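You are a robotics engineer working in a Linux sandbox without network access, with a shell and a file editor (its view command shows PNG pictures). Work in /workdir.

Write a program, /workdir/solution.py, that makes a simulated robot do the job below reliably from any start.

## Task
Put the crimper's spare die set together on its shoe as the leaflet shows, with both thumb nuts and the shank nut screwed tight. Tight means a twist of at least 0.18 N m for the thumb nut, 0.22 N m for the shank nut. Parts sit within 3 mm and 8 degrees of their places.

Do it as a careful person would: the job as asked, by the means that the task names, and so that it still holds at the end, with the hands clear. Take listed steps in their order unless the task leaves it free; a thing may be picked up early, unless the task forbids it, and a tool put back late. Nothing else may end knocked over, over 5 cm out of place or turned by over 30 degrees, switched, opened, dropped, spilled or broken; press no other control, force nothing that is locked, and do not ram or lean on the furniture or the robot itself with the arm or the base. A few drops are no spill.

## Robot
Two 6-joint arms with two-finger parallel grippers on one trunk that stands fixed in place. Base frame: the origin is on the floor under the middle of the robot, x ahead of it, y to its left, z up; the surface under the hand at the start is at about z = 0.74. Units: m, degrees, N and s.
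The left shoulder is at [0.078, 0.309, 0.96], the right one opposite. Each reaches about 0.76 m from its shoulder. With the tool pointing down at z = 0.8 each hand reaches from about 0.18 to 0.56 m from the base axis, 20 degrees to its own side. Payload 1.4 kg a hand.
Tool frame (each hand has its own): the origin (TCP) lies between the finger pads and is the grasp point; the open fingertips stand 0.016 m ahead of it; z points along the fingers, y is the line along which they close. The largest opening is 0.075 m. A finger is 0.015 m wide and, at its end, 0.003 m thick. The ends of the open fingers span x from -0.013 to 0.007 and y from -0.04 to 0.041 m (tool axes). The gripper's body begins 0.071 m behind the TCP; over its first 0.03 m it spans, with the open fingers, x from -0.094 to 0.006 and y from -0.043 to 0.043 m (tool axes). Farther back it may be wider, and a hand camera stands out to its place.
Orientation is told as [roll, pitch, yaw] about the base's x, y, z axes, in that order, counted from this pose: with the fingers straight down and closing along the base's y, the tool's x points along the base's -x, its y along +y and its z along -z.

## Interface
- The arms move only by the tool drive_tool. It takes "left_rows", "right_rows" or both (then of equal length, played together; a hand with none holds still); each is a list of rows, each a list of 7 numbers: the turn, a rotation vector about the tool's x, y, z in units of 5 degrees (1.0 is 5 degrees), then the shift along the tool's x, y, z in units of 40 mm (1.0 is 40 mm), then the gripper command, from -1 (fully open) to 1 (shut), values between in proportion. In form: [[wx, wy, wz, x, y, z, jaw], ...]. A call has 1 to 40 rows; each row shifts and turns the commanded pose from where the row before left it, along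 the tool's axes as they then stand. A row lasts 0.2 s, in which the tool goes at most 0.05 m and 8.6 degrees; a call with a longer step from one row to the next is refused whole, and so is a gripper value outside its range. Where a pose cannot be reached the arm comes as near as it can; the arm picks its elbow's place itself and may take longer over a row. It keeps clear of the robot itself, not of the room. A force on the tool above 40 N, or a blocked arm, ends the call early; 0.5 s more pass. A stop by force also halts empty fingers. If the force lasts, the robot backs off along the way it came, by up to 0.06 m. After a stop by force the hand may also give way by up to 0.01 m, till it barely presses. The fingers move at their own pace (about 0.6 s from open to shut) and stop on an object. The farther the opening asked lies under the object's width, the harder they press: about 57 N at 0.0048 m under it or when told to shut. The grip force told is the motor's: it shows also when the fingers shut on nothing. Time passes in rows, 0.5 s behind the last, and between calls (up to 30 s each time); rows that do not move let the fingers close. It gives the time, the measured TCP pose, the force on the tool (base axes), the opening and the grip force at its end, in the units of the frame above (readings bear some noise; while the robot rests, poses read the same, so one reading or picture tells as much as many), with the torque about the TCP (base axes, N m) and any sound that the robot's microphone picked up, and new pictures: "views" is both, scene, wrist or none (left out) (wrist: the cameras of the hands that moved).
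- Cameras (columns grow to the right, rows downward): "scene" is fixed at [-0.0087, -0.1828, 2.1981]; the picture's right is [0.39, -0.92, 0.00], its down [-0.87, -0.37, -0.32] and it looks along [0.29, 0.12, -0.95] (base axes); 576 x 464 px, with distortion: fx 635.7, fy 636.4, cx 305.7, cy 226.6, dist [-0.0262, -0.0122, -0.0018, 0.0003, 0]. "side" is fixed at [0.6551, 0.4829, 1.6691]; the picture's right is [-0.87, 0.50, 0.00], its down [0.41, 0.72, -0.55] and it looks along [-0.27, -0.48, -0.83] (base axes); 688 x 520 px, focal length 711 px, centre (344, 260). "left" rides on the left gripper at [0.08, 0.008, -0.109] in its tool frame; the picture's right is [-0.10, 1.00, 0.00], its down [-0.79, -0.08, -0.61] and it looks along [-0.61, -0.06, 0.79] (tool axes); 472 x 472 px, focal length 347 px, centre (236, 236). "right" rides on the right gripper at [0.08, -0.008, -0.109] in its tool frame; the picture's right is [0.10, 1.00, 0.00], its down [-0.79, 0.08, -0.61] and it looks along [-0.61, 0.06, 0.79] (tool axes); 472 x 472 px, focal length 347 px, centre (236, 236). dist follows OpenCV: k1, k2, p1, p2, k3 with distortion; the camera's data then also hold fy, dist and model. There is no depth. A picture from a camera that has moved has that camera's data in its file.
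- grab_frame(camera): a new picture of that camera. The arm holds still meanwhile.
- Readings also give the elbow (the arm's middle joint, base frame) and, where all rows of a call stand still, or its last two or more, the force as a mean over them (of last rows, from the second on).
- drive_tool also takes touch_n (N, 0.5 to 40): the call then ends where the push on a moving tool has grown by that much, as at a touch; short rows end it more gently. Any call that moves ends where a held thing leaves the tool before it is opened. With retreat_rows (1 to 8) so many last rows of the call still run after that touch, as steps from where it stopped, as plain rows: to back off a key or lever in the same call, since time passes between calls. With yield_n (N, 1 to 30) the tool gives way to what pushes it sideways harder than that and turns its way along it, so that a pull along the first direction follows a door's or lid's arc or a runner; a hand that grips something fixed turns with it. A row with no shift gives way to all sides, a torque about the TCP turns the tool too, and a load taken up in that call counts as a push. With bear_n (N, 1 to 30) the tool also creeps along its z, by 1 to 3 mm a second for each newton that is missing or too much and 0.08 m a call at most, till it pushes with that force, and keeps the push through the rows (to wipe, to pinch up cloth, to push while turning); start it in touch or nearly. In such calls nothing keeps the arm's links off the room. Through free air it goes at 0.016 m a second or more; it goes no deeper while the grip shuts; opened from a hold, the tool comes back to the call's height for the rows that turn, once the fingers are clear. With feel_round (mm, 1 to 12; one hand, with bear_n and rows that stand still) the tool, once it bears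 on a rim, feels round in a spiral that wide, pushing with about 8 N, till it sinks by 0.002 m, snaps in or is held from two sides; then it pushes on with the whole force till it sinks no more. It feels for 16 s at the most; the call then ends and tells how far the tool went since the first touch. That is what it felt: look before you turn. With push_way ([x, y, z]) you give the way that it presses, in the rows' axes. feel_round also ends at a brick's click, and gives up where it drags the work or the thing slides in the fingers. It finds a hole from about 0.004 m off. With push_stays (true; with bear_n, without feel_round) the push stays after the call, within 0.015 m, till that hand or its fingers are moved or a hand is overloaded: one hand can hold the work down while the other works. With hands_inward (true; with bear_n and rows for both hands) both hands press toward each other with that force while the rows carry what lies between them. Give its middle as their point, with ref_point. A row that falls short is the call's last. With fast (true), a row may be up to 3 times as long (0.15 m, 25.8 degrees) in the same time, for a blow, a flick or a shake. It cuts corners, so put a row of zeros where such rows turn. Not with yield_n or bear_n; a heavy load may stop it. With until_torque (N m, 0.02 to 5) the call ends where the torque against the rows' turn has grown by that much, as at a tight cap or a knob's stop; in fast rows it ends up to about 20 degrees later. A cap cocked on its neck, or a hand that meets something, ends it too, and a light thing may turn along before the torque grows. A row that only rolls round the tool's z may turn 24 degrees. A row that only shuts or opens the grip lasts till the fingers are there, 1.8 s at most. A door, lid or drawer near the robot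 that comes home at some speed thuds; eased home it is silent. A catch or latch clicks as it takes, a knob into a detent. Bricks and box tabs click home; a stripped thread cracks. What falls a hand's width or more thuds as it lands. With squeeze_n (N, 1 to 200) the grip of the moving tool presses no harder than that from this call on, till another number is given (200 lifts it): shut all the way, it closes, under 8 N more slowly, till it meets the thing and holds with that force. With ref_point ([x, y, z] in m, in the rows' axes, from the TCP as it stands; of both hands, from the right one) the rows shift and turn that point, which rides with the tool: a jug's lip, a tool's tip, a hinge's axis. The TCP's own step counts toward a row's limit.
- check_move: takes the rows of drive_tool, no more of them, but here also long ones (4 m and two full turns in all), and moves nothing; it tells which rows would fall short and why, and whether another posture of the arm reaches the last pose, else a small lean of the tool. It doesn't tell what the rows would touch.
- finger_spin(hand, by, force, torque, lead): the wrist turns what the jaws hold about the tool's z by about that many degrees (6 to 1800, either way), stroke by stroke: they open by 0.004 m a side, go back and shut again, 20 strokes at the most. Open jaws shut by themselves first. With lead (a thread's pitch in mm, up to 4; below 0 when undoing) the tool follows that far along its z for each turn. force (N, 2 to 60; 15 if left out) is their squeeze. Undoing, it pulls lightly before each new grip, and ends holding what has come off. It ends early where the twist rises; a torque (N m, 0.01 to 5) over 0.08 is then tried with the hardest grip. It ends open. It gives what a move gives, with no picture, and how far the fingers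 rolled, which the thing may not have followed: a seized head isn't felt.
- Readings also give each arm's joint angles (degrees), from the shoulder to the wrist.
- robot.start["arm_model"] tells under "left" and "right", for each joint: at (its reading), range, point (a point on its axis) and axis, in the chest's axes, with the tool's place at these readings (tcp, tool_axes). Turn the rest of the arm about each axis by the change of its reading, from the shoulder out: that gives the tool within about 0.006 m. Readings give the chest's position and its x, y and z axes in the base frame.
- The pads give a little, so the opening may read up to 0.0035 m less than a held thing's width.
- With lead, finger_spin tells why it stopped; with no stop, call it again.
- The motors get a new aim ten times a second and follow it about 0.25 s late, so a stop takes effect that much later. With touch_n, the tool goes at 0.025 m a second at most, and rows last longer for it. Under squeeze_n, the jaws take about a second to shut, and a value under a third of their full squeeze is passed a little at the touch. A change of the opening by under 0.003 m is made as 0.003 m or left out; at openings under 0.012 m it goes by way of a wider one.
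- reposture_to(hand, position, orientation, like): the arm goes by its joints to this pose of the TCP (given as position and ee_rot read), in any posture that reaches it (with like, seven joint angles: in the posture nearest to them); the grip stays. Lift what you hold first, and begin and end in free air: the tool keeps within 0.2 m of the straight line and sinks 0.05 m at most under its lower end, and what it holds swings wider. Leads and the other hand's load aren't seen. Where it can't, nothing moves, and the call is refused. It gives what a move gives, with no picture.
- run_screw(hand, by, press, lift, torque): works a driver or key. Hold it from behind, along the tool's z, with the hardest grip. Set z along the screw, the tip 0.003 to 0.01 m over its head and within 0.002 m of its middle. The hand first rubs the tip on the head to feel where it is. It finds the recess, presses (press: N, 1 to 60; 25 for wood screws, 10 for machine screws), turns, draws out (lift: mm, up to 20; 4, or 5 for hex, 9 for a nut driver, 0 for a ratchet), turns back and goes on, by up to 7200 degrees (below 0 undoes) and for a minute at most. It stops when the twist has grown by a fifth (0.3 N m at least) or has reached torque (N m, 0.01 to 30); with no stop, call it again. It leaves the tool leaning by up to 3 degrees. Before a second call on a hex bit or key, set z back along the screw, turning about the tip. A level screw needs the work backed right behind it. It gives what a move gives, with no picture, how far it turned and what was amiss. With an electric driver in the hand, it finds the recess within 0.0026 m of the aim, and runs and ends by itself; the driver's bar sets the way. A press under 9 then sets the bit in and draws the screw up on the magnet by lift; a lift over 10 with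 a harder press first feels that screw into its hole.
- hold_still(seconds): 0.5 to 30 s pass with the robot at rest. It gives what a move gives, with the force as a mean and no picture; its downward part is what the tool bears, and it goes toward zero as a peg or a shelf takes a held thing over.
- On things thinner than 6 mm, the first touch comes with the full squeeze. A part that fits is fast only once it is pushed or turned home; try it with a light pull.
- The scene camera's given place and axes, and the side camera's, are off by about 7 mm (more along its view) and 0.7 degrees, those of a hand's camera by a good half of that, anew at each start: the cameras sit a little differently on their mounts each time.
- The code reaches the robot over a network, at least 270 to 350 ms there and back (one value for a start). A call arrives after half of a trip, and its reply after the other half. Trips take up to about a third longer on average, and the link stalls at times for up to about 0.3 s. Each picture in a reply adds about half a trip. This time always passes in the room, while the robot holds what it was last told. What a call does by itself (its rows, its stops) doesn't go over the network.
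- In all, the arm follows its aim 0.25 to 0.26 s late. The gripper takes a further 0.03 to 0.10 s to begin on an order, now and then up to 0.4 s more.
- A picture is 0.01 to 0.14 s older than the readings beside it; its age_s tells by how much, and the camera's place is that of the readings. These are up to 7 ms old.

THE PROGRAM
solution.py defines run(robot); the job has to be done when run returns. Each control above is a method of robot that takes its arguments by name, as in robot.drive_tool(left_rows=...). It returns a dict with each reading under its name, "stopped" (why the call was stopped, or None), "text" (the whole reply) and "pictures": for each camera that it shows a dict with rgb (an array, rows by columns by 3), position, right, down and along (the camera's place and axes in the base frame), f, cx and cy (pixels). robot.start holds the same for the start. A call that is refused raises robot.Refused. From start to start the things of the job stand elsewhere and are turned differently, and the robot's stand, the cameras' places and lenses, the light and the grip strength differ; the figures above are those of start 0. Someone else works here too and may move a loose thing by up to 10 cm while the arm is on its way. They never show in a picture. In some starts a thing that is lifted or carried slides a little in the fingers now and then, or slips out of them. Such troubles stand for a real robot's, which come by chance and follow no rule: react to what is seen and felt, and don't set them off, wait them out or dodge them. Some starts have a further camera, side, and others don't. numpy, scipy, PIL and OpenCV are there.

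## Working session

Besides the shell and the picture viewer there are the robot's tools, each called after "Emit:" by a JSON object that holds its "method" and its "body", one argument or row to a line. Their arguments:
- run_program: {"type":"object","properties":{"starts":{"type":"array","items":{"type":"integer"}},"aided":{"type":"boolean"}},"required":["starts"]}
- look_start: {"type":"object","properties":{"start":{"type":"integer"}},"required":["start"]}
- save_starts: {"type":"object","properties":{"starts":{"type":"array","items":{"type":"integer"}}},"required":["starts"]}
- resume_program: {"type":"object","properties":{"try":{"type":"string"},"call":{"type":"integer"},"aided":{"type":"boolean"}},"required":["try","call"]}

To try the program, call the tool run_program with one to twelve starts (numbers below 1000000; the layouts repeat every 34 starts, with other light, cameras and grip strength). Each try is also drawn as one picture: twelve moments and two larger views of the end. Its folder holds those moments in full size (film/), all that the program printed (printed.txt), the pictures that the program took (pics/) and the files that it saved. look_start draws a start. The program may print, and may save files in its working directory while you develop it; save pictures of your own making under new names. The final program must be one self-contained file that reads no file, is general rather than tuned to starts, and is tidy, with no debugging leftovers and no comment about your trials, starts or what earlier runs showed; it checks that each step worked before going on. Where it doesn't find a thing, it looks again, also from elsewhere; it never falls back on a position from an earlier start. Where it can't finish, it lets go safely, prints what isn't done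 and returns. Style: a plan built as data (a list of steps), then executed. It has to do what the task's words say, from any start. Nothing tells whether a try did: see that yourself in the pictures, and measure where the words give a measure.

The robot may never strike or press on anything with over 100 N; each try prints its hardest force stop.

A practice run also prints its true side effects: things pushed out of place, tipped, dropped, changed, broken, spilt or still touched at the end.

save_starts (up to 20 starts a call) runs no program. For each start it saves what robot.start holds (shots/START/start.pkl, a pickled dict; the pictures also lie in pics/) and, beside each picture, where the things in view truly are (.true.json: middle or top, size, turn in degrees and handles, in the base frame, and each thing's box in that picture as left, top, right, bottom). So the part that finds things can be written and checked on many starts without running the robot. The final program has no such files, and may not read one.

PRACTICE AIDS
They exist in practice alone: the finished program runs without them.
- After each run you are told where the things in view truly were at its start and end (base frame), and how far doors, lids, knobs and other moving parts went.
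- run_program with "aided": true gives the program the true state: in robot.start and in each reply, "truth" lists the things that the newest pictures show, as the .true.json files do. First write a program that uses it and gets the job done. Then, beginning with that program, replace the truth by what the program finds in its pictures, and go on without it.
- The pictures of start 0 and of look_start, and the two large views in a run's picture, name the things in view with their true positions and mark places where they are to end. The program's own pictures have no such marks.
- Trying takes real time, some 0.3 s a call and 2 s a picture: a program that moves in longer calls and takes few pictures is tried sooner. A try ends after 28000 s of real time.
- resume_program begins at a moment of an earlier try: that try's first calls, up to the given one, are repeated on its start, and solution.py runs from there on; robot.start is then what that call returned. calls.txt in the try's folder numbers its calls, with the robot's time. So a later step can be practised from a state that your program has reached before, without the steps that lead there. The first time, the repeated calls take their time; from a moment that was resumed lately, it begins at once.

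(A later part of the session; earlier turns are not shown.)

```bash
cd /workdir && cat parts/50_arm.py parts/55_terrain.py parts/60_world.py
```

```text
# ------------------------------------------------------------------ arms

def axes_pose(shot):
    u, _, vt = np.linalg.svd(np.c_[shot["right"], shot["down"], shot["along"]])
    return pose(u @ vt, shot["position"])


def read_pose(reply, side):
    R = Rotation.from_euler("xyz", reply[side + "_ee_rot"], degrees=True).as_matrix() @ FINGERS_DOWN
    return pose(R, reply[side + "_position"])


class Arm:
    """Drives one arm along paths of true joint angles.

    Its joints are springs with friction, so the commanded pose leads the wanted one by what friction,
    the load and any push take up, and by a trim for what the arm was last found to be off.
    """

    OPEN = 0.075
    FRICTION = np.array([0.23, 0.7, 0.42, 0.35, 0.36, 0.36]) * DEG
    STIFFNESS = np.array([80, 80, 80, 10, 10, 10.0])
    NIMBLE = np.array([0, 0, 0, 1, 1, 0])

    def __init__(self, robot, side, filter, pair):
        self.robot, self.side, self.filter, self.pair = robot, side, filter, pair
        self.reply, self.held, self.pinch, self.calibrated = robot.start, None, None, False
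        self.opening, self.width = self.OPEN, robot.start[side + "_width"]
        self.joints = filter.add(Joints(side, inverse(side, read_pose(self.reply, side))), Joints.PRIOR)
        self.camera = filter.add(Frame())
        mount = invert(read_pose(self.reply, side)) @ axes_pose(robot.start["pictures"][side])
        filter.attach(self.camera, self.joints, mount, recast(spread((3, 3, 7), 0.3), mount[:3, :3]))
        self._start_afresh()

    def _start_afresh(self):
        self.command, self.sure = read_pose(self.reply, self.side), False
        self.goal, self.lead, self.trim = self.joints.reading, np.zeros(6), np.zeros(6)

    def make_sure(self):
        """Set the commanded pose outright, so that it is known again."""
        if not self.sure:
            angles = Rotation.from_matrix(self.command[:3, :3] @ FINGERS_DOWN).as_euler("xyz", degrees=True)
            self.note(self.robot.reposture_to(hand=self.side, position=self.command[:3, 3].tolist(),
                                              orientation=angles.tolist()))
            self.sure = True

    @property
    def pose(self):
        return self.joints.pose

    @property
    def wanted(self):
        return self.joints.true(self.goal, self.joints.heading)

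    @property
    def gripping(self):
        return self.width / MM > self.pinch.width - 4.5

    def solve(self, T, margin=1.0):
        """True joint angles for the tool at T, or None if that is not within reach by margin degrees."""
        q = inverse(self.side, T)
        if q is not None:
            reading = self.joints.reading_for(q)
            if (np.minimum(reading - JOINT_LOW, JOINT_HIGH - reading) > margin * DEG).all():
                return q
        return None

    def reach(self, T):
        q = self.solve(T)
        if q is None:
            raise Trouble(f"the {self.side} arm does not reach")
        return q

    def _rows_to(self, reading, push, twist):
        """Rows that hold the arm at reading, pressing down by push (N) and turning left by twist (N m)."""
        T, points, axes = chain(self.side, reading)
        weight = self.held.kind.weight if self.held else 0.0
        torques = np.cross(axes, T[:3, 3] - points)[:, 2] * (weight - push) + axes[:, 2] * twist
        q = reading + self.FRICTION * self.lead + self.trim + torques / self.STIFFNESS
        step = gap(forward(self.side, np.clip(q, JOINT_LOW, JOINT_HIGH)), self.command)
        count = int(max(length(step[:3]) / 0.048, length(step[3:]) / (8.3 * DEG))) + 1
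        self.goal = reading
        return [self._row(step / count) for _ in range(count)]

    def _row(self, step):
        """The row for a step of the commanded pose, rounded as the robot rounds it."""
        back = self.command[:3, :3].T
        turn, shift = np.round(back @ step[3:] / DEG, 2), np.round(back @ step[:3] / MM, 1)
        self.command = self.command @ pose(rotation(turn * DEG), shift * MM)
        return [*(turn / 5).tolist(), *(shift / 40).tolist(), float(1 - 2 * self.opening / self.OPEN)]

    def rows(self, path, pace=1.0, push=0.0, twist=0.0):
        """Rows through the joint angles of path; at pace 1 the tool goes about 0.2 m a second."""
        rows = []
        for end in path:
            start = self.wanted
            step = gap(forward(self.side, end), forward(self.side, start))
            size = max(length(step[:3]) / 0.04, length(step[3:]) / (7 * DEG), max(abs(end - start)) / (8 * DEG))
            moving = abs(end - start) > 0.06 * DEG
            self.lead[moving] = self.joints.heading[moving] = np.sign(end - start)[moving]
            for q in np.linspace(start, end, int(size / pace) + 2)[1:]:
                rows += self._rows_to(self.joints.reading_for(q, self.joints.heading), push, twist)
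        return rows

    def pause(self, count=1):
        return [self._row(np.zeros(6))] * count

    def fingers(self, opening):
        self.opening = min(opening, self.OPEN)
        return self.pause()

    def relax(self):
        """Rows that stop any push and leave the arm where it is."""
        self.lead, self.trim = np.zeros(6), np.zeros(6)
        return self._rows_to(self.joints.reading, self.held.kind.weight if self.held else 0.0, 0.0)

    def attempt(self, rows, **options):
        """Play rows; gives the reason if they were cut short, which resets the commanded poses of both arms."""
        for first in range(0, len(rows), 40):
            self.note(self.robot.drive_tool(**{self.side + "_rows": rows[first:first + 40]}, views="none", **options))
            if self.reply["stopped"] or any("out of reach" in key for key in self.reply):
                for arm in self.pair:
                    arm.note(self.reply)
                    arm._start_afresh()
                return self.reply["stopped"] or "out of reach"
        return None

    def drive(self, rows, **options):
        reason = self.attempt(rows, **options)
        if reason:
            raise Trouble(f"the {self.side} arm stopped: {reason}")

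    def note(self, reply):
        self.reply, self.width = reply, reply[self.side + "_width"]
        reading = inverse(self.side, read_pose(reply, self.side))
        self.filter.moved(self.joints, self.joints.reading if reading is None else reading)

    def move(self, path, pace=1.0, learn=0.0):
        """Go through free air, and add the share learn of what the arm is then off to the trim."""
        self.drive(self.rows(path, pace) + self.pause())
        self.trim = np.clip(self.trim + learn * (self.goal - self.joints.reading), -2.5 * DEG, 2.5 * DEG)

    @property
    def tip(self):
        """The point that is steered, in the tool's frame: the foot of what is held, or else the TCP."""
        return self.held.T[:3, 3] if self.held else np.zeros(3)

    def inch(self, shift):
        """Shift the tip a little on the level, by the joints that stick least."""
        T, points, axes = chain(self.side, self.joints.q)
        levers = np.cross(axes, apply(T, self.tip) - points)[:, :2].T
        step = self.NIMBLE * (np.linalg.pinv(levers * self.NIMBLE) @ shift)
        turning = (step * self.lead <= 0) & (abs(step) > 0.05 * DEG)
        self.trim = np.where(turning, self.joints.reading + step - self.goal, self.trim + 0.8 * step)
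        self.lead[turning] = self.joints.heading[turning] = np.sign(step)[turning]
        self.drive(self._rows_to(self.goal, 0.0, 0.0) + self.pause())

    def picture(self):
        """A picture with the fingers masked; the first ones tell how the camera sits on the hand."""
        picture = Picture(self.robot.grab_frame(camera=self.side)["pictures"][self.side])
        if not self.calibrated:
            match = picture.locate(fingers_shape(self.width), *self.filter.expect(self.joints, self.camera))
            self.calibrated = match.support > 0.68
            if self.calibrated:
                self.filter.update(self.joints, self.camera, match)
        picture.free = ~picture.silhouette(fingers_shape(self.width), invert(self.camera.T), 2)
        return picture


# ------------------------------------------------------------------ obstacles

def hand_points():
    """Points on the hand, as three sets: one finger at no opening, the rest of the hand, and a unit ball."""
    outside = [(-7, 3, 16), (7, 3, 16), (-14, 4, 8), (7, 4, 8), (-29, 6, -10), (7, 7, -10),
               (-50, 10, -32), (8, 16, -32), (-94, 14, -57), (9, 34, -57)]
    tip, root = ([(x, y, z) for x, thick, z in corners for y in (0, thick)] for corners in (outside[:6], outside[4:]))
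    camera = [(x, y, z) for x, z in ((89, -100), (102, -121), (84, -136), (66, -114)) for y in (-23, 23)]
    body = (Shape(1).block((-98, 12), (-46, 46), (-100, -55)).round_solid(((36, -200), (36, -100)), -44)
            .solid(camera).block((-20, 70), (-12, 12), (-135, -113)))
    ball = np.array([p for p in itertools.product((-1, 0, 1), repeat=3) if any(p)], float)
    return (np.vstack([Solid(tip).skin(4), Solid(root).skin(9)]), body.skin(16),
            ball / np.linalg.norm(ball, axis=1, keepdims=True))


FINGERTIP = 16
FINGER, HAND_BODY, BALL = hand_points()


def hand_at(opening):
    finger = FINGER + Y * opening / 2
    return np.vstack([finger, finger * (1, -1, 1), HAND_BODY])


OPEN_HAND = hand_at(Arm.OPEN)


class Terrain:
    """The height of everything on the table, mapped again with each of several margins around it."""

    CORNER, CELLS = np.array([0.0, -0.85]), (1050, 1700)
    MARGINS = (2, 3, 5, 8, 12, 20, 32)
    DECK_EDGE, DECK_GUARD, DECK_TOP = 0.15, 0.172, 0.885

    def __init__(self, things):
        heights = np.full(self.CELLS, TABLE, np.float32)
        heights[:int(self.DECK_EDGE / MM)] = self.DECK_TOP
        for thing in things:
            for solid in thing.shape.solids:
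                self._draw(heights, solid, thing.pose)
        self.maps = []
        for grown in range(1, self.MARGINS[-1] + 1):
            brush = cv2.getStructuringElement(cv2.MORPH_CROSS if grown % 2 else cv2.MORPH_RECT, (3, 3))
            heights = cv2.dilate(heights, brush)
            if grown in self.MARGINS:
                self.maps.append(heights)

    def _draw(self, heights, solid, T):
        cells = np.round((apply(T, solid.corners)[:, :2] - self.CORNER) / MM).astype(np.int32)
        low, high = np.maximum(cells.min(axis=0), 0), np.minimum(cells.max(axis=0) + 1, self.CELLS)
        if (high <= low).any():
            return
        mask = np.zeros(high - low, np.uint8)
        cv2.fillConvexPoly(mask, cv2.convexHull(np.ascontiguousarray((cells - low)[:, ::-1], np.int32)), 1)
        x, y = (np.mgrid[low[0]:high[0], low[1]:high[1]].T * MM + self.CORNER).T
        top = np.full(x.shape, apply(T, solid.corners)[:, 2].max())
        for a, b, c, d in solid.planes @ invert(T):
            if c > 0.3:
                top = np.minimum(top, -(a * x + b * y + d) / c)
        window = heights[low[0]:high[0], low[1]:high[1]]
        window[:] = np.maximum(window, top * mask)

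    def _cells(self, points):
        return tuple(np.clip(np.round((points[:, :2] - self.CORNER) / MM), 0, np.array(self.CELLS) - 1).astype(int).T)

    def height(self, points, margin):
        """The highest ground within margin mm of each point."""
        return self.maps[self.MARGINS.index(margin)][self._cells(points)]

    def clearance(self, points):
        """The widest margin (mm) that all these points keep."""
        rows, columns = self._cells(points)
        z = points[:, 2]
        for margin, heights in zip(self.MARGINS[::-1], self.maps[::-1]):
            near = z < heights[rows, columns] + margin * MM
            if not near.any():
                return margin
            rows, columns, z = rows[near], columns[near], z[near]
        return 0

    def guarded(self, arm, q):
        """Whether the robot, going by its own readings, would keep the hand from coming so near to its deck."""
        x, _, z = apply(forward(arm.side, arm.joints.reading_for(q)), OPEN_HAND).T
        return ((x < self.DECK_GUARD) & (z < self.DECK_TOP)).any()

    def room(self, arm, q, points, floor=0.0):
        """The clearance of an arm at q whose hand, with its load, is made of points and is to stay above floor."""
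        T, joints, _ = chain(arm.side, q)
        if (points @ T[2, :3]).min() + T[2, 3] < floor or T[0, 3] < 0.4 and self.guarded(arm, q):
            return 0
        centres = [joints[4], joints[3], 0.7 * joints[3] + 0.3 * joints[2], 0.4 * joints[3] + 0.6 * joints[2]]
        return self.clearance(np.vstack([apply(T, points)] + [centre + 0.045 * BALL for centre in centres]))


# ------------------------------------------------------------------ the world

class Thing(Frame):
    """A thing that was seen keeps its last pose when it is no longer known to be there."""

    def __init__(self, kind, T=np.eye(4)):
        super().__init__()
        self.kind, self.shape, self.T, self.match, self.seat = kind, kind.shape, T, None, None
        self.seen = self.known = self.given_up = False

    @property
    def middle(self):
        return apply(self.pose, self.kind.middle)


class World:
    """The things on the table, all placed in the shoe's frame, and the cameras that look at them."""

    SKIDS = (spread((0.05, 0.05, 0), (0, 0, 0.05)), spread((3, 3, 0), (0, 0, 3)))
    SHIFTS = (spread((0.08, 0.08, 0.05), 0.08), spread((3, 3, 1.5), (3, 3, 8)))
    SLIDES = (spread((0.3, 0.05, 0.3), (0.2, 0.4, 0.2)), spread((2.5, 0.1, 2.5), (1, 2, 1)), spread((6, 0.5, 6), (2, 5, 2)))

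    def __init__(self, robot):
        self.robot, self.filter, self.arms, self.mishaps, self.phantoms = robot, Filter(), [], [], []
        self.arms.extend(Arm(robot, side, self.filter, self.arms) for side in ARM_BASE)
        self.things = [self.filter.add(Thing(kind)) for kind in FIXTURES + PARTS]
        self.shoe = self.things[0]
        self.scene = self.filter.add(Frame())
        self.filter.attach(self.scene, None, axes_pose(robot.start["pictures"]["scene"]), spread(9, 0.7))

    def all(self, kind):
        return [thing for thing in self.things if thing.kind is kind]

    def known(self, kinds):
        return [thing for thing in self.things if thing.kind in kinds and thing.known]

    def missing(self, kinds):
        return [thing for thing in self.things if thing.kind in kinds and not thing.known]

    def loose(self):
        return [part for part in self.known(PARTS) if not part.seat]

    def terrain(self, without=(), more=()):
        left_out = [*without, *(arm.held for arm in self.arms)]
        return Terrain([thing for thing in self.things if thing.seen and thing not in left_out] + list(more))

    def misgiving(self, arm, T):
        """What it costs to bring the tool near to a pose in which something has gone wrong for this arm."""
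        return sum(3 * np.exp(-np.sum(((T - U) / (0.8, 0.8, 0.8, 0.1)) ** 2)) for other, U in self.mishaps if other is arm)

    def disbelief(self, kind, middle):
        """What is taken off a find where such finds have not stood a closer look before."""
        return 0.05 * sum(other is kind and length(place - middle) < 0.015 for other, place in self.phantoms)

    def put(self, thing, T, covariance):
        """Note that thing lies at T in the base frame."""
        parent = None if thing is self.shoe else self.shoe
        back = invert(parent.pose) if parent else np.eye(4)
        if thing.kind.round:
            spinless = np.eye(6) - np.outer(np.r_[0, 0, 0, T[:3, 2]], np.r_[0, 0, 0, T[:3, 2]])
            covariance = spinless @ covariance @ spinless
        self.filter.attach(thing, parent, back @ T, recast(covariance, back[:3, :3]))
        thing.seen, thing.known, thing.given_up = True, True, False

    def unsettle(self, part, height):
        """Allow for a part having moved within its play, and up or down by about height mm."""
        self.filter.loosen(part, spread((0.6, 0.6, height), (0.5, 0.5, 0 if part.kind.round else 0.5)))

    def in_front_of(self, shape, T, camera, besides=None):
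        """The known things that may hide a shape at T from the camera, with their poses before it."""
        def cone(shape, T):
            corners = apply(T, shape.corners)
            middle = corners.mean(axis=0)
            radius = np.linalg.norm(corners - middle, axis=1).max()
            return middle / length(middle), np.arcsin(min(1.0, radius / length(middle)))

        back, (way, angle), others = invert(camera.pose), cone(shape, T), []
        for thing in self.things:
            if thing.known and thing is not besides:
                other_way, other_angle = cone(thing.shape, back @ thing.pose)
                if np.arccos(np.clip(way @ other_way, -1, 1)) < angle + other_angle:
                    others.append((thing.shape, back @ thing.pose))
        return others

    def _slacks(self, thing):
        """How far a thing may have moved in its parent's frame since it was last seen, the likeliest first."""
        if thing is self.shoe:
            return [np.zeros((6, 6))]
        if thing.kind in FIXTURES:
            return self.SKIDS
        if thing.parent is self.shoe:
            shifts = self.SHIFTS[:1] if thing.seat else self.SHIFTS
            return [recast(shift, lever=-thing.T[:3, :3] @ thing.kind.middle) for shift in shifts]
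        return [recast(slide, lever=thing.T[:3, 3] - Z * 0.01) for slide in self.SLIDES]

    def measure(self, thing, picture, camera):
        """Fit a known thing in a picture and learn from that; one that plainly is not there is no longer known."""
        T, covariance = self.filter.expect(thing, camera)
        picture, others = picture.suited(thing.shape, T), self.in_front_of(thing.shape, T, camera, thing)
        shown, best = len(picture.visible(thing.shape, T, others)), None
        if shown < 20:
            return
        needed, wariness = (0.4, 0.02) if any(arm.held is thing for arm in self.arms) else (0.5, 0.0)
        for slack in self._slacks(thing):
            doubt = covariance + recast(slack, T[:3, :3] @ thing.T[:3, :3].T)
            match = picture.locate(thing.shape, T, doubt, others)
            surprise = gap(match.T, T) @ np.linalg.solve(doubt + spread(0.3, 0.3), gap(match.T, T))
            kept = picture.drawn(thing.shape, match.T).sum() / picture.drawn(thing.shape, T).sum()
            worth = match.support * min(1.0, 1.05 * kept, 1.1 * match.count / shown) - wariness * surprise
            if worth > needed and surprise < 30:
                thing.match, best, needed = match, slack, worth + 0.1
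                if worth > 0.72:
                    break
            needed = max(needed, 0.5)
        if thing.match:
            self.filter.loosen(thing, best)
            self.filter.update(thing, camera, thing.match)
        elif thing.parent is self.shoe and not thing.seat and T[2, 3] < 0.35:
            thing.known = shown < 0.6 * len(thing.shape.outline(invert(T)[:3, 3]))

    def look(self, arm):
        """Take a picture and measure everything known that it shows, the largest things first."""
        picture, back = arm.picture(), invert(arm.camera.pose)
        shown = {}
        for thing in self.things:
            thing.match = None
            if thing.known and thing.kind is not LEAFLET and length(apply(back, thing.middle)) < 0.5:
                shown[thing] = len(picture.visible(thing.shape, back @ thing.pose)) * thing.shape.spacing
        for thing in sorted(shown, key=lambda thing: -shown[thing] * (3 if thing is self.shoe else 1)):
            if shown[thing]:
                self.measure(thing, picture, arm.camera)
        return picture

    def overview(self):
        return Picture(self.robot.grab_frame(camera="scene")["pictures"]["scene"])
```

```bash
cd /workdir && cat parts/65_finder.py parts/70_planner.py
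```

```text
# ------------------------------------------------------------------ finding things

@dataclass
class Find:
    """A thing fitted to a patch: score tells how much it explains, trust how well."""
    score: float
    trust: float
    kind: Kind
    T: np.ndarray
    covariance: np.ndarray
    match: Match


class Finder:
    """Tries the things that are not yet known on what is unexplained in one picture.

    A thorough finder also thinks of parts that have fallen over or onto the shoe.
    """

    BENCH = np.array([(0.15, -0.8), (1.0, 0.8)])

    def __init__(self, world, picture, camera, thorough=False):
        self.world, self.picture, self.camera, self.thorough = world, picture, camera, thorough
        self.mat = np.zeros(picture.free.shape, np.uint8)
        points = cv2.findNonZero(cv2.erode(picture.colours["mat"].astype(np.uint8), np.ones((9, 9))))
        if points is not None:
            cv2.fillConvexPoly(self.mat, cv2.convexHull(points), 1)

    @cached_property
    def taken(self):
        """The pixels along the shoe's edges, which are no sign of a part."""
        return self.picture.drawn(SHOE.shape, invert(self.camera.pose) @ self.world.shoe.pose)

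    def ground(self):
        return self.world.terrain(without=self.world.missing(FIXTURES + PARTS))

    def coloured(self, kind):
        return np.any([self.picture.colours[name] for name in kind.colours], axis=0)

    def unexplained(self):
        """The pixels that are neither the mat nor a known thing; a large thing explains only its own colour."""
        picture, back = self.picture, invert(self.camera.pose)
        odd = picture.free & ~picture.colours["mat"]
        for thing in self.world.things:
            shown = odd & picture.silhouette(thing.shape, back @ thing.pose, 3) if thing.known else np.False_
            if shown.any() and thing.kind in (HOLDER, BOARD, REST):
                shown &= np.linalg.norm(picture.tint - np.median(picture.tint[shown], axis=0), axis=2) < 0.17
            elif shown.any() and thing.kind in ((SHOE, *PARTS) if self.thorough else (SHOE, PLATE)):
                shown &= self.coloured(thing.kind)
                if thing.kind is SHOE and self.thorough:
                    shown &= ~self.blots(back @ thing.pose)
            odd &= ~shown
        return odd

    def blots(self, T):
        """The pixels on the shoe's top that are much darker or brighter than the rest of it."""
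        top, light = self.picture.silhouette(SHOE_FACE, T) & self.picture.free, self.picture.image[..., 1] + 6
        return top & (abs(np.log(light / np.median(light[top]))) > 0.22) if top.any() else top

    def point(self, pixel, z):
        """Where the sight line through a pixel comes down to height z."""
        eye, way = self.camera.pose[:3, 3], self.camera.pose[:3, :3] @ self.picture.ray(pixel)
        return eye + way * (z - eye[2]) / min(way[2], -0.05)

    def scale(self, pixel):
        """What a pixel spans on the table."""
        return length(self.point(pixel, TABLE + 0.01) - self.camera.pose[:3, 3]) / self.picture.focal[0]

    def patches(self, odd):
        """The middles of the unexplained patches on the bench, as (pixel, radius in m), the largest first."""
        depth = cv2.distanceTransform(cv2.morphologyEx(odd * self.mat, cv2.MORPH_CLOSE, np.ones((3, 3))), cv2.DIST_L2, 5)
        patches = []
        while depth.max() >= 1.9:
            radius, pixel = cv2.minMaxLoc(depth)[1::2]
            point, scale = self.point(pixel, TABLE + 0.01), self.scale(pixel)
            if (self.BENCH[0] < point[:2]).all() and (point[:2] < self.BENCH[1]).all() and radius * scale > 3 * MM:
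                patches.append((np.array(pixel), radius * scale))
            cv2.circle(depth, pixel, int(1.6 * radius + 0.008 / scale), 0, -1)
        return patches

    def guesses(self, kind, pixel, terrain):
        """Poses in which a thing of this kind could rest so that it shows at pixel, and whether that is usual."""
        for number, rest in enumerate(kind.rests[:None if self.thorough else kind.usual]):
            middle, upright = apply(rest, kind.middle)[2], abs(rest[2, 2]) > 0.95
            near = np.linspace(self.point(pixel, TABLE + middle), self.point(pixel, TABLE + middle + 0.03), 6)
            levels = [TABLE, *terrain.height(near, 8).tolist()] if kind.pinches else [TABLE]
            if kind is PLATE:
                levels = [TABLE + 6 * MM]
            if kind is SHOE:
                yaws = range(-120, -60, 5)
            else:
                yaws = range(0, 180 if not kind.round else 1 if upright else 360, 10)
            for level, yaw in itertools.product({round(level / 0.004): level for level in levels}.values(), yaws):
                yield shifted(*self.point(pixel, level + middle)[:2], level) @ turned(Z, yaw) @ rest, number < kind.usual

    def doubt(self, kind, T, terrain):
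        """How far from T a thing may really be: on uneven ground it may lean."""
        if not kind.pinches:
            return spread((10, 10, 0.05), (0.02, 0.02, 4))
        if kind is PLATE:
            return recast(spread((8, 8, 6), (10, 5, 5)), T[:3, :3])
        corners = apply(T, kind.shape.corners)
        ground = terrain.height(np.vstack([corners, corners.mean(axis=0)]), 3)
        uneven = max(abs(ground - corners[:, 2].min())) > 2 * MM
        squat = np.ptp(corners[:, 2]) < 1.5 * kind.radius
        lean = 12 if uneven and squat else 0.4 if abs(T[2, 2]) > 0.99 else 4
        return spread((8, 8, 7 if uneven else 1), (lean, lean, 6))

    def possible(self, kind, T, terrain):
        """Whether a thing at T would neither hover nor stick in something else."""
        points = apply(T, kind.shape.points)
        lowest = (points[:, 2].min() - TABLE) / MM
        hovering = (points[:, 2] - terrain.height(points, 3)).min() > (22 if kind is PLATE else 5) * MM
        sticking = any(thing.shape.contains(apply(invert(thing.pose), points), 7 * MM).any()
                       for thing in self.world.things if thing.known and kind.pinches)
        return lowest > -6 and not hovering and not sticking

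    def judged(self, kind, T, usual, rough, odd, terrain):
        """A thing fitted near T and judged by its edges and by the patch it covers; None if it will not do."""
        picture, back, large = self.picture, invert(self.camera.pose), kind.large
        covariance = recast(self.doubt(kind, T, terrain), lever=-T[:3, :3] @ kind.middle)
        doubt = recast(covariance, back[:3, :3]) + (self.world.filter.haze(T, self.camera) if kind is SHOE else 0.0)
        prior = (kind.shape, back @ T, doubt, self.world.in_front_of(kind.shape, back @ T, self.camera))
        match = picture.fit(*prior, rough.locate(*prior).T)
        framed = 0.2 if kind is LEAFLET else 0.5 if large else 0.85
        shown = 0 if large else 0.6 * len(picture.visible(kind.shape, match.T))
        if (match.count < max(40, shown) or picture.framed(kind.shape, match.T) < framed
                or kind is not SHOE and not self.possible(kind, self.camera.pose @ match.T, terrain)):
            return None
        pixel = length(apply(match.T, kind.middle)) / picture.focal[0] / MM
        inside = picture.silhouette(kind.shape, match.T) & picture.free
        around = picture.silhouette(kind.shape, match.T, int(7 / pixel) + 2) & ~picture.silhouette(kind.shape, match.T, 2)
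        covered = (odd & self.coloured(kind))[inside].mean()
        bare = picture.colours["mat"][inside].mean() * (0.2 if kind.shiny else 1)
        borrowed = 0 if large else self.taken[picture.drawn(kind.shape, match.T)].mean()
        trust = (match.support - (0.1 if large else 0.4) * odd[around].mean() - 0.5 * max(0, bare - 0.2)
                 - 2.5 * max(0, 0.27 - covered) - 0.6 * max(0, borrowed - 0.1) - (0 if usual else 0.04)
                 - self.world.disbelief(kind, apply(self.camera.pose @ match.T, kind.middle)))
        score = (trust - 0.42) * match.count * min(kind.shape.spacing, 4) + (covered - bare) * inside.sum() * pixel ** 2 / 15
        return Find(score, trust, kind, T, covariance, match)

    def tried(self, kind, pixel, odd, terrain):
        """The best fits of one kind of thing near a pixel, begun in a picture so small that few guesses will do."""
        rough, size, back = self.picture, kind.radius / self.scale(pixel), invert(self.camera.pose)
        reward = (odd & self.coloured(kind)) - (0.2 if kind.shiny else 1.0) * self.picture.colours["mat"]
        while size > 34:
            rough, size, reward = rough.halved, size / 2, halve(reward)
        reward = (reward * 3 / size ** 2).astype(np.float32)
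        slid = sorted((rough.slide(kind.shape, back @ T, int(0.8 * size) + 3, (), reward) + (T, usual)
                       for T, usual in self.guesses(kind, pixel, terrain)), key=lambda entry: -entry[0])
        for _, moved, guess, usual in slid[:2] + [entry for entry in slid[2:] if entry[3]][:1]:
            place = apply(guess, kind.middle)
            T = shifted(*(self.point(self.picture.project(apply(moved, kind.middle)), place[2]) - place)) @ guess
            yield self.judged(kind, T, usual, rough, odd, terrain)

    def best(self, kinds, pixel, radius, odd, terrain):
        """The thing that best explains a patch."""
        disc = odd & (np.linalg.norm(np.indices(odd.shape).T - pixel[::-1], axis=2).T < radius / self.scale(pixel) + 3)
        finds = [find for kind in dict.fromkeys(kinds)
                 if self.coloured(kind)[disc].mean() > 0.3 and (0.1 if kind.large else 0.06) < radius / kind.radius < 1.1
                 and (kind.large or self.scale(pixel) < 1.1 * MM)
                 for find in self.tried(kind, pixel, odd, terrain) if find]
        return max(finds, key=lambda find: find.score, default=None)

    def note(self, thing, T, covariance, match):
        self.world.put(thing, T, covariance)
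        self.world.filter.update(thing, self.camera, match)
        thing.match = match

    def discover_leaflet(self):
        """Try the leaflet all over the bench behind the shoe: its face has to hide the mat, and its foot to stand on it."""
        picture, back = self.picture, invert(self.camera.pose)

        def on_mat(T, points):
            pixels = picture.project(apply(back @ T, points))
            u, v = np.round(pixels[picture.shows(pixels)]).astype(int).T
            return 0.5 + (picture.colours["mat"][v, u] - 0.5).sum() / len(points)

        grid = itertools.product(range(-200, 201, 20), range(60, 300, 15), range(-16, 17, 4))
        places = sorted((self.world.shoe.pose @ shifted(x * MM, y * MM) @ turned(Z, yaw) for x, y, yaw in grid),
                        key=lambda T: on_mat(T, LEAFLET_FACE) - on_mat(T, LEAFLET_FOOT))
        odd, terrain = self.unexplained(), self.ground()
        finds = [self.judged(LEAFLET, T, True, picture.halved, odd, terrain) for T in places[:6]]
        find = max(filter(None, finds), key=lambda find: find.score, default=None)
        if find: dev_find(self, find, True, 0.4)
        if find and find.trust > 0.4:
            self.note(self.world.all(LEAFLET)[0], find.T, find.covariance, find.match)

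    def discover_at(self, kind, T):
        """Try a missing part just where it is likely to be; there it need not show as a patch."""
        world, back, doubt = self.world, invert(self.camera.pose), spread((3, 3, 2), 0.4)
        middle, U = apply(T, kind.middle), back @ T
        if world.missing([kind]) and U[2, 3] < 0.4 and all(length(other.middle - middle) > 0.015 for other in world.known([kind])):
            match = self.picture.suited(kind.shape, U).locate(kind.shape, U, recast(doubt, back[:3, :3]),
                                                              world.in_front_of(kind.shape, U, self.camera))
            if match.count > 70 and match.support - world.disbelief(kind, middle) > 0.62:
                dev_find(self, Find(0, match.support, kind, T, doubt, match), True, 0)
                self.note(world.missing([kind])[0], T, doubt, match)

    def discover(self, kinds, trust):
        """Note the missing things of these kinds that fit with at least this trust."""
        if not self.world.missing(kinds):
            return
        odd, terrain = self.unexplained(), self.ground()
        for pixel, radius in self.patches(odd):
            missing = self.world.missing(kinds)
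            find = missing and odd[pixel[1], pixel[0]] and self.best(kinds, pixel, radius, odd, terrain)
            thing = find and next((thing for thing in missing if thing.kind is find.kind), None)
            if find: dev_find(self, find, thing, trust)
            if thing and find.trust > trust:
                self.note(thing, find.T, find.covariance, find.match)
                odd, terrain = self.unexplained(), self.ground()

    def discover_large(self):
        for kinds, trust in (((HOLDER, BOARD, CARTON), 0.7), ((HOLDER, BOARD, CARTON), 0.55), ((PLATE,), 0.6), ((REST,), 0.57)):
            self.discover([thing.kind for thing in self.world.missing(kinds)], trust)

    def leads(self):
        """The places of the small patches that are left unexplained."""
        return [self.point(pixel, TABLE + 0.015) for pixel, radius in self.patches(self.unexplained()) if radius < 0.08]


# ------------------------------------------------------------------ planning

@dataclass(eq=False)
class Seat:
    """A place for a part: at T in the frame of a thing.

    The part is clear of everything entry mm above it and counts as in below sunk mm.  It may be let go
    at the heights in drops, and has to be centred to within play mm.
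    """
    on: Thing
    T: np.ndarray
    entry: float = 0.0
    sunk: float = np.inf
    drops: tuple = (0,)
    play: float = 2.0

    @property
    def pose(self):
        return self.on.pose @ self.T


@dataclass
class Hold:
    """One way for an arm to have a part in its fingers at one place; turn is one of the part's symmetries."""
    cost: float
    arm: Arm
    grip: Grip
    turn: np.ndarray
    opening: float
    drop: float


class Planner:
    """Finds the cheapest series of picks and placings that takes a part to its seat."""

    CRAMPED = {2: 2.5, 3: 1.2, 5: 0.4, 8: 0.1}
    REGRIP, HOPELESS = 3.0, 5.0
    SPOTS = ((0.34, 0.0), (0.36, -0.22), (0.36, 0.22))

    def __init__(self, world, part, without=(), more=()):
        self.world, self.part, self.kind = world, part, part.kind
        self.terrain = world.terrain([part, *without], more)

    @staticmethod
    def strain(arm, q):
        """What it costs to work near the end of a joint's range or with a straight elbow."""
        reading = arm.joints.reading_for(q)
        slack = np.minimum(reading - JOINT_LOW, JOINT_HIGH - reading) / DEG
        return (np.maximum(0, 1 - slack / (12, 12, 34, 10, 12, 15)) ** 2).sum() * 8

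    def grazes(self, T, grip, hand):
        """Whether a hand on its way to a grip would touch the part itself, which lies at T."""
        far = (invert(T) @ backed(T @ grip.T, 5000))[:3, 3]
        return self.kind.shape.hides(far, apply(grip.T, hand), MM).any()

    def holds(self, T, gaps, rise, drops=(0,), care=1.0, grips=None, arms=None):
        """For each arm and grip, the best way to hold the part at T and to rise from there."""
        tries = {}
        for part, grip in itertools.product(self.kind.equivalents(T), grips or self.kind.grips):
            tool = part @ grip.T
            tilt = np.arctan2(-tool[2, 0], -tool[2, 2]) / DEG
            if -45 < tilt < 72 and abs(tool[2, 1]) < 0.6:
                for arm in arms or self.world.arms:
                    q = arm.solve(tool, 3)
                    if q is not None and (doubt := self.world.misgiving(arm, tool)) < self.HOPELESS:
                        cost = care * ((tilt - 5) / 40) ** 2 + self.strain(arm, q) + 0.1 * q[5] ** 2 + grip.cost / 2
                        tries.setdefault((arm, grip), []).append((cost + doubt, part))
        holds = {}
        for (arm, grip), entries in tries.items():
            best = None
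            for (cost, part), drop in itertools.product(sorted(entries, key=lambda entry: entry[0]), drops):
                cost += 0.1 * drop
                risen = None if best and cost >= best.cost else arm.solve(raised(part @ grip.T, rise), 3)
                if risen is None:
                    continue
                cost += 0.25 * self.strain(arm, risen)
                q = arm.solve(raised(part @ grip.T, drop))
                for spare in gaps if q is not None else ():
                    opening = (grip.pinch.width + 2 * spare) * MM
                    room = self.terrain.room(arm, q, hand_at(opening))
                    total = cost + self.CRAMPED.get(room, 0) + 0.2 * (gaps[0] - spare)
                    if room and (not best or total < best.cost) and (grips or not self.grazes(part, grip, hand_at(opening))):
                        best = Hold(total, arm, grip, invert(T) @ part, opening, drop)
            if best:
                holds[arm, grip] = best
        return holds

    def picks(self):
        return self.holds(self.part.pose, (9, 5.5, 3.5), 45)

    def placings(self, seat, **choice):
        return self.holds(seat.pose, (8, 5, 3), seat.entry + 30, seat.drops, 2 if seat.entry else 1, **choice)

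    def free_seats(self, rests=()):
        """Poses in which the part could be laid down on free table, in one of rests or else as it lies best."""
        shoe = self.world.shoe.pose
        x, y = np.mgrid[-0.4:0.4:0.01, -0.17:0.05:0.01]
        points = apply(shoe, np.c_[x.ravel(), y.ravel(), np.zeros(x.size)])
        crowding = sum(self.terrain.height(points + offset * reach, 32) > TABLE + MM
                       for offset in BALL[BALL[:, 2] == 0] for reach in (0.005, 0.04, 0.07))
        for spot, rest in itertools.product(self.SPOTS, rests or self.kind.rests[:2 if self.kind.round else 1]):
            places = points[np.argsort(np.linalg.norm(points[:, :2] - spot, axis=1) + 0.02 * crowding)[:150]]
            alike = self.kind.round and abs(rest[2, 2]) > 0.95
            for yaw in range(0, 1 if alike else 360 if self.kind.round else 180, 30):
                skin = apply(turned(Z, yaw) @ rest, self.kind.shape.points)
                free = (place for place in places if self.terrain.height(skin + place, 12).max() < TABLE + MM)
                for place in itertools.islice(free, 1):
                    yield Seat(self.world.shoe, invert(shoe) @ shifted(*place) @ turned(Z, yaw) @ rest)

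    def placing(self, arm, seat):
        """The seat and the hold for the part as it now sits in the fingers.

        If seat cannot be reached, that is free table, where the part comes down askew if there is no other way.
        """
        grips = [Grip(invert(self.part.T), arm.pinch, 0.0)]
        askew = [self.kind.grounded(tool_axes(-75, tilt) @ self.part.T[:3, :3]) for tilt in (10, 35)]
        for seats in ([seat] if seat else [], self.free_seats(), self.free_seats(askew)):
            options = [(each, hold) for each in seats for hold in self.placings(each, grips=grips, arms=[arm]).values()]
            if options:
                return min(options, key=lambda option: option[1].cost)
        raise Trouble(f"no place to put the {self.kind.name} down")

    def stops(self, picks, away):
        """The holds at free seats, away from the part; if no pick suits any, also with the part lying as it does now."""
        stops = {}
        for rests in ((), [self.kind.grounded(self.part.pose[:3, :3])]):
            if not any(key in places for key in picks for places in stops.values()):
                stops |= {seat: self.placings(seat) for seat in self.free_seats(rests)
                          if length(gap(seat.pose, self.part.pose)[:2]) >= away}
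        return stops

    def first_transfer(self, goal):
        """The first pick of the best series to goal (to some other free place without one), and where it leads."""
        picks, last = self.picks(), self.placings(goal) if goal else {}
        queue, order = [], itertools.count()

        def extend(cost, picks, seat, places, first):
            keys = [key for key in picks if key in places]
            if keys:
                key = min(keys, key=lambda key: picks[key].cost + places[key].cost)
                heapq.heappush(queue, (cost + picks[key].cost + places[key].cost, next(order), seat,
                                       first or (picks[key], seat)))

        extend(0.0, picks, goal, last, None)
        if queue and queue[0][0] < min(hold.cost for hold in picks.values()) + self.REGRIP + 1:
            return queue[0][3]
        stops = self.stops(picks, 0.0 if goal else 0.08) if picks and (last or not goal) else {}
        for seat, places in stops.items():
            extend(self.REGRIP, picks, seat, places, None)
        while queue:
            cost, _, seat, first = heapq.heappop(queue)
            if seat is goal or not goal:
                return first
            if seat in stops:
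                picks = stops.pop(seat)
                extend(cost, picks, goal, last, first)
                for other, places in stops.items():
                    extend(cost + self.REGRIP, picks, other, places, first)
        raise Blocked(f"no way to take the {self.kind.name} to its place")


def in_the_way(world, part, goal, staying):
    """A loose part, not one of staying, that has to be moved before part can get to goal."""
    ends = [part.middle, goal.pose[:3, 3]] if goal else [part.middle]
    others = sorted((other for other in world.loose() if other not in staying),
                    key=lambda other: min(length(other.middle - end) for end in ends))
    for count, other in enumerate(others, 1):
        with suppress(Blocked):
            Planner(world, part, without=others[:count]).first_transfer(goal)
            return other
    return None


def walled_in(world, part, ghosts):
    """Whether a part would be much harder to pick up with the ghosts of other parts in their places."""
    def cost(more):
        return min((hold.cost for hold in Planner(world, part, world.loose(), more).picks().values()), default=99)

    later = cost(ghosts)
    return later > 3 and later > cost(()) + 2
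```

```bash
cd /workdir && cat parts/75_routes.py parts/78_scout.py parts/80_worker.py
```

```text
# ------------------------------------------------------------------ getting about

def load_points(arm):
    """The hand as it is now, with what it holds."""
    points = hand_at(max(arm.opening, arm.width))
    return np.vstack([points, apply(arm.held.T, arm.held.shape.points)]) if arm.held else points


def route(arm, terrain, goal, margin, floor):
    """Joint angles that lead the arm to goal: straight up out of the things, across, and straight down."""
    points = load_points(arm)

    def room(q):
        return terrain.room(arm, q, points, floor)

    def climb(q):
        steps, start = [q], forward(arm.side, q)
        while room(steps[-1]) < margin and len(steps) < 10:
            higher = arm.solve(raised(start, 15 * len(steps)))
            if higher is None:
                break
            steps.append(higher)
        return steps

    def least_room(a, b):
        return min(room(q) for q in np.linspace(a, b, int(max(abs(b - a)) / (2 * DEG)) + 2))

    up, down = climb(arm.wanted), climb(goal)[::-1]
    a, b = up[-1], down[0]
    needed = min(margin * 0.6, room(a), room(b))
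    detours = np.random.default_rng(0).normal(size=(150, 6)) * (12, 15, 15, 15, 0, 0) * DEG
    vias = [a + share * (b - a) + detour - np.array([0, 8, 0, 0, 0, 0]) * DEG
            for share, detour in zip(itertools.cycle((0.2, 0.5, 0.8)), detours)]
    vias = [via for via in vias if arm.solve(forward(arm.side, via)) is not None]
    if least_room(a, b) >= needed:
        return up[1:] + down
    for via in sorted(vias, key=lambda via: length((via - a)[:4]) + length((via - b)[:4])):
        if room(via) >= needed and least_room(a, via) >= needed and least_room(via, b) >= needed:
            return up[1:] + [via] + down
    raise Trouble(f"no free way for the {arm.side} arm")


def viewpoint(terrain, target, arms, distances, margin, floor, avoid):
    """An arm and its joint angles from which its camera sees target well, unlike from the poses in avoid."""
    sight = np.array([-np.sin(19 * DEG), 0, np.cos(19 * DEG)])
    options = []
    for arm in arms:
        outward = np.arctan2(*(target - ARM_BASE[arm.side])[1::-1]) / DEG
        for turn, tilt, distance in itertools.product(range(-90, 91, 30), range(-15, 46, 10), distances):
            R = tool_axes(outward + turn, tilt)
            T = pose(R, target - R @ (arm.camera.T[:3, 3] + distance * sight))
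            q = arm.solve(T, 3)
            if q is not None:
                alike = sum(max(0.0, 1 - length(gap(T, U)[3:]) / (50 * DEG)) for U in avoid)
                cost = (tilt / 35) ** 2 + (turn / 90) ** 2 + 12 * distance + 0.3 * length(q - arm.wanted) + 4 * alike
                options.append((cost, arm, q, apply(T, arm.camera.T[:3, 3])))
    for _, arm, q, eye in sorted(options, key=lambda option: option[0]):
        line = np.linspace(target, eye, 60)
        line = line[np.linalg.norm(line - target, axis=1) > 0.035]
        if terrain.room(arm, q, OPEN_HAND, floor) >= margin and terrain.clearance(line) >= 3:
            return arm, q
    raise Trouble("no place to look from")


class Scout:
    """Moves the arms about and looks for things."""

    NEAR = (0.2, 0.25, 0.31, 0.38, 0.45)

    def __init__(self, robot):
        self.world = World(robot)
        self.busy, self.margin = list(self.world.arms), 32

    @property
    def floor(self):
        """An empty hand travels above the parts, in case one of them is not where it was."""
        return TABLE + (0.12 if self.world.missing(PARTS) else 0.055)

    def follow(self, arm, q):
        if not arm.held:
            arm.make_sure()
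        arm.trim = np.zeros(6)
        arm.move(route(arm, self.world.terrain(), q, self.margin, 0.0 if arm.held else self.floor))

    def park(self, besides=None):
        for arm in [arm for arm in self.busy if arm is not besides]:
            self.follow(arm, np.array([80 if arm.side == "left" else -80, 0, 100, 76, 0, 0]) * DEG)
            self.busy.remove(arm)

    def travel(self, arm, q):
        """Go to q through free air, with the other arm out of the way."""
        self.park(besides=arm)
        self.busy = [arm]
        self.follow(arm, q)

    def view(self, target, arms=None, distances=NEAR, avoid=()):
        """Look at a point from close by; gives the finder for that picture and the tool's pose."""
        arm, q = viewpoint(self.world.terrain(), target, arms or self.world.arms, distances, self.margin, self.floor, avoid)
        self.travel(arm, q)
        if arm.opening < Arm.OPEN:
            arm.drive(arm.fingers(Arm.OPEN) + arm.pause(3))
        return Finder(self.world, self.world.look(arm), arm.camera), arm.pose

    def lookouts(self):
        """Finders for pictures of the whole bench: from the scene camera, then from each raised hand."""
        self.park()
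        yield Finder(self.world, self.world.overview(), self.world.scene)
        for arm, (tilt, height) in itertools.product(self.world.arms, ((10, 0.97), (25, 1.04))):
            inward = -1 if arm.side == "left" else 1
            self.travel(arm, arm.reach(pose(tool_axes(25 * inward, tilt), (0.32, -0.12 * inward, height))))
            yield Finder(self.world, arm.picture(), arm.camera)

    def survey(self):
        """Find the shoe and what else is fixed, and let each arm learn its errors on the shoe."""
        world = self.world
        for finder in self.lookouts():
            finder.discover([SHOE], 0.6)
            if world.shoe.known:
                finder.discover_leaflet()
            if not world.missing([SHOE, LEAFLET]):
                finder.discover_large()
                break
        else:
            raise Trouble(f"the {world.missing(FIXTURES)[0].kind.name} is not to be seen")
        for arm in world.arms:
            earlier = []
            while len(earlier) < 2 or len(earlier) < 5 and not (arm.calibrated and world.shoe.match):
                earlier.append(self.view(world.shoe.middle, [arm], self.NEAR[1 if earlier else 2:], earlier)[1])
            if not (arm.calibrated and world.shoe.match):
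                raise Trouble(f"the {arm.side} hand's camera does not make out the shoe")
        self.margin = 20

    def places_to_search(self, effort):
        """Where the missing parts were, what the scene camera cannot explain, and at last the whole bench."""
        world = self.world
        yield from [thing.middle for thing in world.missing(PARTS) if thing.seen]
        self.park()
        leads = Finder(world, world.overview(), world.scene, effort > 0).leads()
        yield from sorted(leads, key=lambda place: place[1])
        yield from [holder.middle + 0.04 * Z for holder in world.known([HOLDER]) if world.missing([PILLAR])]
        if effort > 1:
            for x, y in itertools.product(np.arange(-0.6, 0.61, 0.12), np.arange(-0.15, 0.3, 0.1)):
                yield apply(world.shoe.pose, np.array([x, y, 0.015]))

    def explained(self, place):
        return any(np.linalg.norm((apply(thing.pose, thing.shape.points) - place)[:, :2], axis=1).min() < 5 * MM
                   for thing in self.world.known([REST, *PARTS]))

    def likely_poses(self, needed, seat):
        """Where missing parts were, the holder's holes for pillars, and the seat for one that slipped over it."""
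        world = self.world
        yield from [(part.kind, part.pose) for part in world.missing(PARTS) if part.seen]
        for holder, x, y in itertools.product(world.known([HOLDER]), (-45, 45), (-40, 40)):
            yield PILLAR, holder.pose @ shifted(x * MM, y * MM, 8 * MM)
        if seat:
            yield needed, seat.pose

    def search(self, needed=None, seat=None):
        """Look about until every part is known, from new sides and less strictly in each round.

        A part that cannot be found is not looked for again until its kind is needed.
        """
        world, earlier = self.world, []

        def sought():
            return [part for part in world.missing(PARTS) if part.kind is needed or not part.given_up]

        for effort, trust in enumerate((0.6, 0.55, 0.51)):
            looked, places = [], self.places_to_search(effort)
            while sought() and (place := next(places, None)) is not None:
                if effort == 0 and self.explained(place) or any(length(place - other) < 0.03 for other in looked):
                    continue
                looked.append(place)
                try:
                    finder, tool = self.view(place, avoid=[T for where, T in earlier if length(where - place) < 0.05])
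                except Trouble:
                    continue
                earlier.append((place, tool))
                finder.thorough = effort > 0 or any(part.seen for part in sought())
                finder.discover_large()
                for kind, T in self.likely_poses(needed, seat):
                    finder.discover_at(kind, T)
                finder.discover(PARTS, trust)
        for part in sought():
            part.given_up = True

    def inspect(self, part, earlier):
        """Make sure of a part from close by, unlike from the poses in earlier, which this adds to.

        A loose part that fits poorly is forgotten, to be found afresh.
        """
        for needed in (0.58, 0.54, 0.5):
            if part.known:
                earlier.append(self.view(part.middle, avoid=earlier)[1])
                if part.match and part.match.support > needed:
                    return
        part.known = bool(part.seat)
        self.world.phantoms.append((part.kind, part.middle))
        raise Trouble(f"the {part.kind.name} is not where it was")


# ------------------------------------------------------------------ handling

class Worker(Scout):
    """Picks parts up and puts them down."""

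    SWING = np.array([0.04, 0, 0, 0, 0.04, 0.06]) * DEG

    @staticmethod
    def rise(arm, mm, pace=0.4):
        """Go straight up as far as the arm reaches."""
        T = forward(arm.side, arm.wanted)
        path = (arm.solve(raised(T, height), 0) for height in np.linspace(0, mm, int(mm / 12) + 2)[1:])
        arm.move(list(itertools.takewhile(lambda q: q is not None, path)), pace)

    def glide(self, arm, target, within, sight):
        """Come down to target(), on a slant so that no joint has to turn back, and centre there."""
        def stage(above):
            return arm.reach(raised(target(), above)) - self.SWING * above

        arm.move([stage(20), stage(13)], 0.5, 0.6)
        sight()
        arm.move([stage(6)], 0.4, 0.5)
        arm.move([stage(0)], 0.4)
        sight()
        self.centre(arm, target, within)

    @staticmethod
    def centre(arm, target, within):
        for _ in range(4):
            miss = (apply(target(), arm.tip) - apply(arm.pose, arm.tip))[:2]
            if length(miss) < within * MM:
                break
            arm.inch(miss)

    @staticmethod
    def descend(arm, target, height):
        """Bring the open fingers from height mm above target() down to it."""
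        arm.move([arm.reach(backed(target(), each)) for each in np.linspace(height, 2, 3)[1:]], 0.4)
        for _ in range(4):
            left = gap(arm.pose, target())[2] / MM
            if abs(left) < 1.2:
                break
            arm.move([arm.reach(raised(forward(arm.side, arm.wanted), -np.clip(left, -3, 3)))], 0.4)

    def pick(self, part, hold):
        arm, world, planned = hold.arm, self.world, part.pose
        in_part = hold.turn @ hold.grip.T

        def target():
            return part.pose @ in_part

        def sight():
            world.look(arm)
            step = gap(part.pose, planned)
            if not part.match or length(step[:3]) > 15 * MM or length(step[3:]) > 12 * DEG:
                raise Trouble(f"the {part.kind.name} is not where it was")

        fingertips = apply(target(), hand_at(hold.opening))[:, 2].min()
        clear = (apply(part.pose, part.shape.corners)[:, 2].max() - fingertips) / MM + 3
        spare = (hold.opening / MM - hold.grip.pinch.width) / 2
        self.travel(arm, arm.reach(raised(backed(target(), clear), 30)))
        arm.opening = hold.opening
        sight()
        self.glide(arm, lambda: backed(target(), clear), min(spare / 3, 1.5), sight)
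        self.descend(arm, target, clear)
        part.T = part.T @ hold.turn
        self.grasp(arm, part, hold.grip.pinch)
        self.rise(arm, 40)
        self.check_hold(arm)

    def grasp(self, arm, part, pinch):
        """Shut the fingers on a part, which squares it up between them."""
        arm.pinch, spare = pinch, arm.opening
        arm.drive(arm.relax() + arm.pause() + arm.fingers(0.0) + arm.pause(2), squeeze_n=200)
        if not arm.gripping or arm.width / MM > pinch.width + 2:
            arm.drive(arm.fingers(spare) + arm.pause(2))
            raise Trouble(f"the {part.kind.name} is not between the fingers")
        T = invert(arm.pose) @ part.pose
        centre = np.array(pinch.centre) * MM
        across = np.cross(Y, np.cross(T[:3, 2], Y)) if pinch.round else Y
        now = T[:3, 2] if pinch.round else T[:3, :3] @ pinch.axis
        R = rotation(np.cross(now, across / length(across))) @ T[:3, :3]
        T = pose(R, apply(T, centre) * (1, 0, 1) - R @ centre)
        self.world.filter.attach(part, arm.joints, T, recast(spread((0.8, 0.3, 0.8), (0.7, 1, 0.7)), lever=-R @ centre))
        arm.held = part

    def check_hold(self, arm):
        """Look how the part sits in the fingers."""
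        for _ in range(2):
            if arm.gripping:
                self.world.look(arm)
                if arm.held.match:
                    return
        raise Trouble(f"the {arm.held.kind.name} has slipped")

    def release(self, arm, opening):
        part, rows = arm.held, arm.relax()
        self.world.put(part, part.pose, spread(1.5, 2))
        arm.held = None
        arm.drive(rows + arm.fingers(opening) + arm.pause(2))

    @staticmethod
    def stir(arm, T, radius, push):
        """Rows that circle once about T, pressing lightly."""
        angles = np.linspace(0, 2.5 * np.pi, 11)
        circle = [shifted(*(radius * MM * np.array([np.cos(a), np.sin(a)]))) @ T for a in angles] if radius else []
        return arm.rows([arm.reach(U) for U in [T, *circle, T]], 0.3, push) + arm.pause()

    def work_in(self, arm, target, lowest, radii):
        """Press the held part down to lowest mm above target(), stirring it where it sticks; gives its height."""
        def height():
            return gap(arm.pose, target())[2] / MM

        for radius in radii:
            before = np.inf
            while lowest + 1 < height() < before - 1.5:
                before = height()
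                arm.drive(self.stir(arm, raised(target(), max(before - 7, lowest - 3)), radius, 1.0))
                dev('in', radius, height())
        return height()

    def place(self, seat, hold):
        """Bring the held part over its seat and down into it, and let go."""
        arm, part = hold.arm, hold.arm.held
        planned = part.T[:3, 2]

        def target():
            return seat.pose @ hold.turn @ invert(part.T)

        def sight():
            self.check_hold(arm)
            if length(part.T[:3, 2] - planned) > 12 * DEG:
                raise Trouble(f"the {part.kind.name} has turned in the fingers")

        self.travel(arm, arm.reach(raised(target(), seat.entry + 27)))
        sight()
        for _ in range(4):
            self.glide(arm, lambda: raised(target(), seat.entry + 3.5), seat.play, sight)
            dev('over', gap(arm.pose, target()) / U6)
            height = self.work_in(arm, target, hold.drop, (0, 2, 3.5) if seat.entry else (0, 0))
            if height < max(seat.sunk, hold.drop + 1):
                break
            arm.drive(arm.relax())
            self.rise(arm, seat.entry + 16 - height)
        else:
            raise Trouble(f"the {part.kind.name} does not go in")
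        self.release(arm, hold.opening)
        doubt = spread((0.7, 0.7, 4), (1.5, 1.5, 3)) if seat.entry else spread((2, 2, 0.5), (0.5, 0.5, 3))
        self.world.put(part, seat.pose @ hold.turn, doubt)
        self.rise(arm, 40)
        self.world.look(arm)

    def transfer(self, part, goal, waiting=()):
        """Take a part to goal or to the next stop on its way there, or else move a part that hinders that."""
        self.inspect(part, [])
        planner = Planner(self.world, part)
        try:
            hold, seat = planner.first_transfer(goal)
        except Blocked:
            other = in_the_way(self.world, part, goal, (*waiting, part))
            if other is None:
                part.known, self.world.mishaps = False, []
                raise
            return self.transfer(other, None, (*waiting, part))
        dev_plan(self, part, hold, seat is goal)
        self.pick(part, hold)
        seat, hold = planner.placing(hold.arm, seat)
        dev_plan(self, part, hold, seat is goal)
        self.place(seat, hold)

    def set_down(self, arm):
        """Lower what the arm holds onto free table by touch, however it sits in the fingers."""
        part = arm.held
        seat, hold = Planner(self.world, part).placing(arm, None)
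        T = seat.pose @ hold.turn @ invert(part.T)
        self.travel(arm, arm.reach(raised(T, 30)))
        self.work_in(arm, lambda: T, -10, (0, 0))
        self.release(arm, hold.opening)
        part.known = False

    def recover(self):
        """Get the hands empty and up, after whatever went wrong."""
        for arm in list(self.busy):
            arm.drive(arm.relax() + arm.pause())
            if arm.held and arm.width > 2 * MM:
                self.set_down(arm)
            elif arm.held:
                below = arm.held.pose
                self.world.put(arm.held, raised(below, (TABLE - below[2, 3]) / MM), spread(30, 30))
                arm.held.known, arm.held = False, None
            elif arm.opening < arm.width - 2 * MM:
                arm.drive(arm.fingers(arm.width + 12 * MM) + arm.pause(2))
            self.rise(arm, 40)
```

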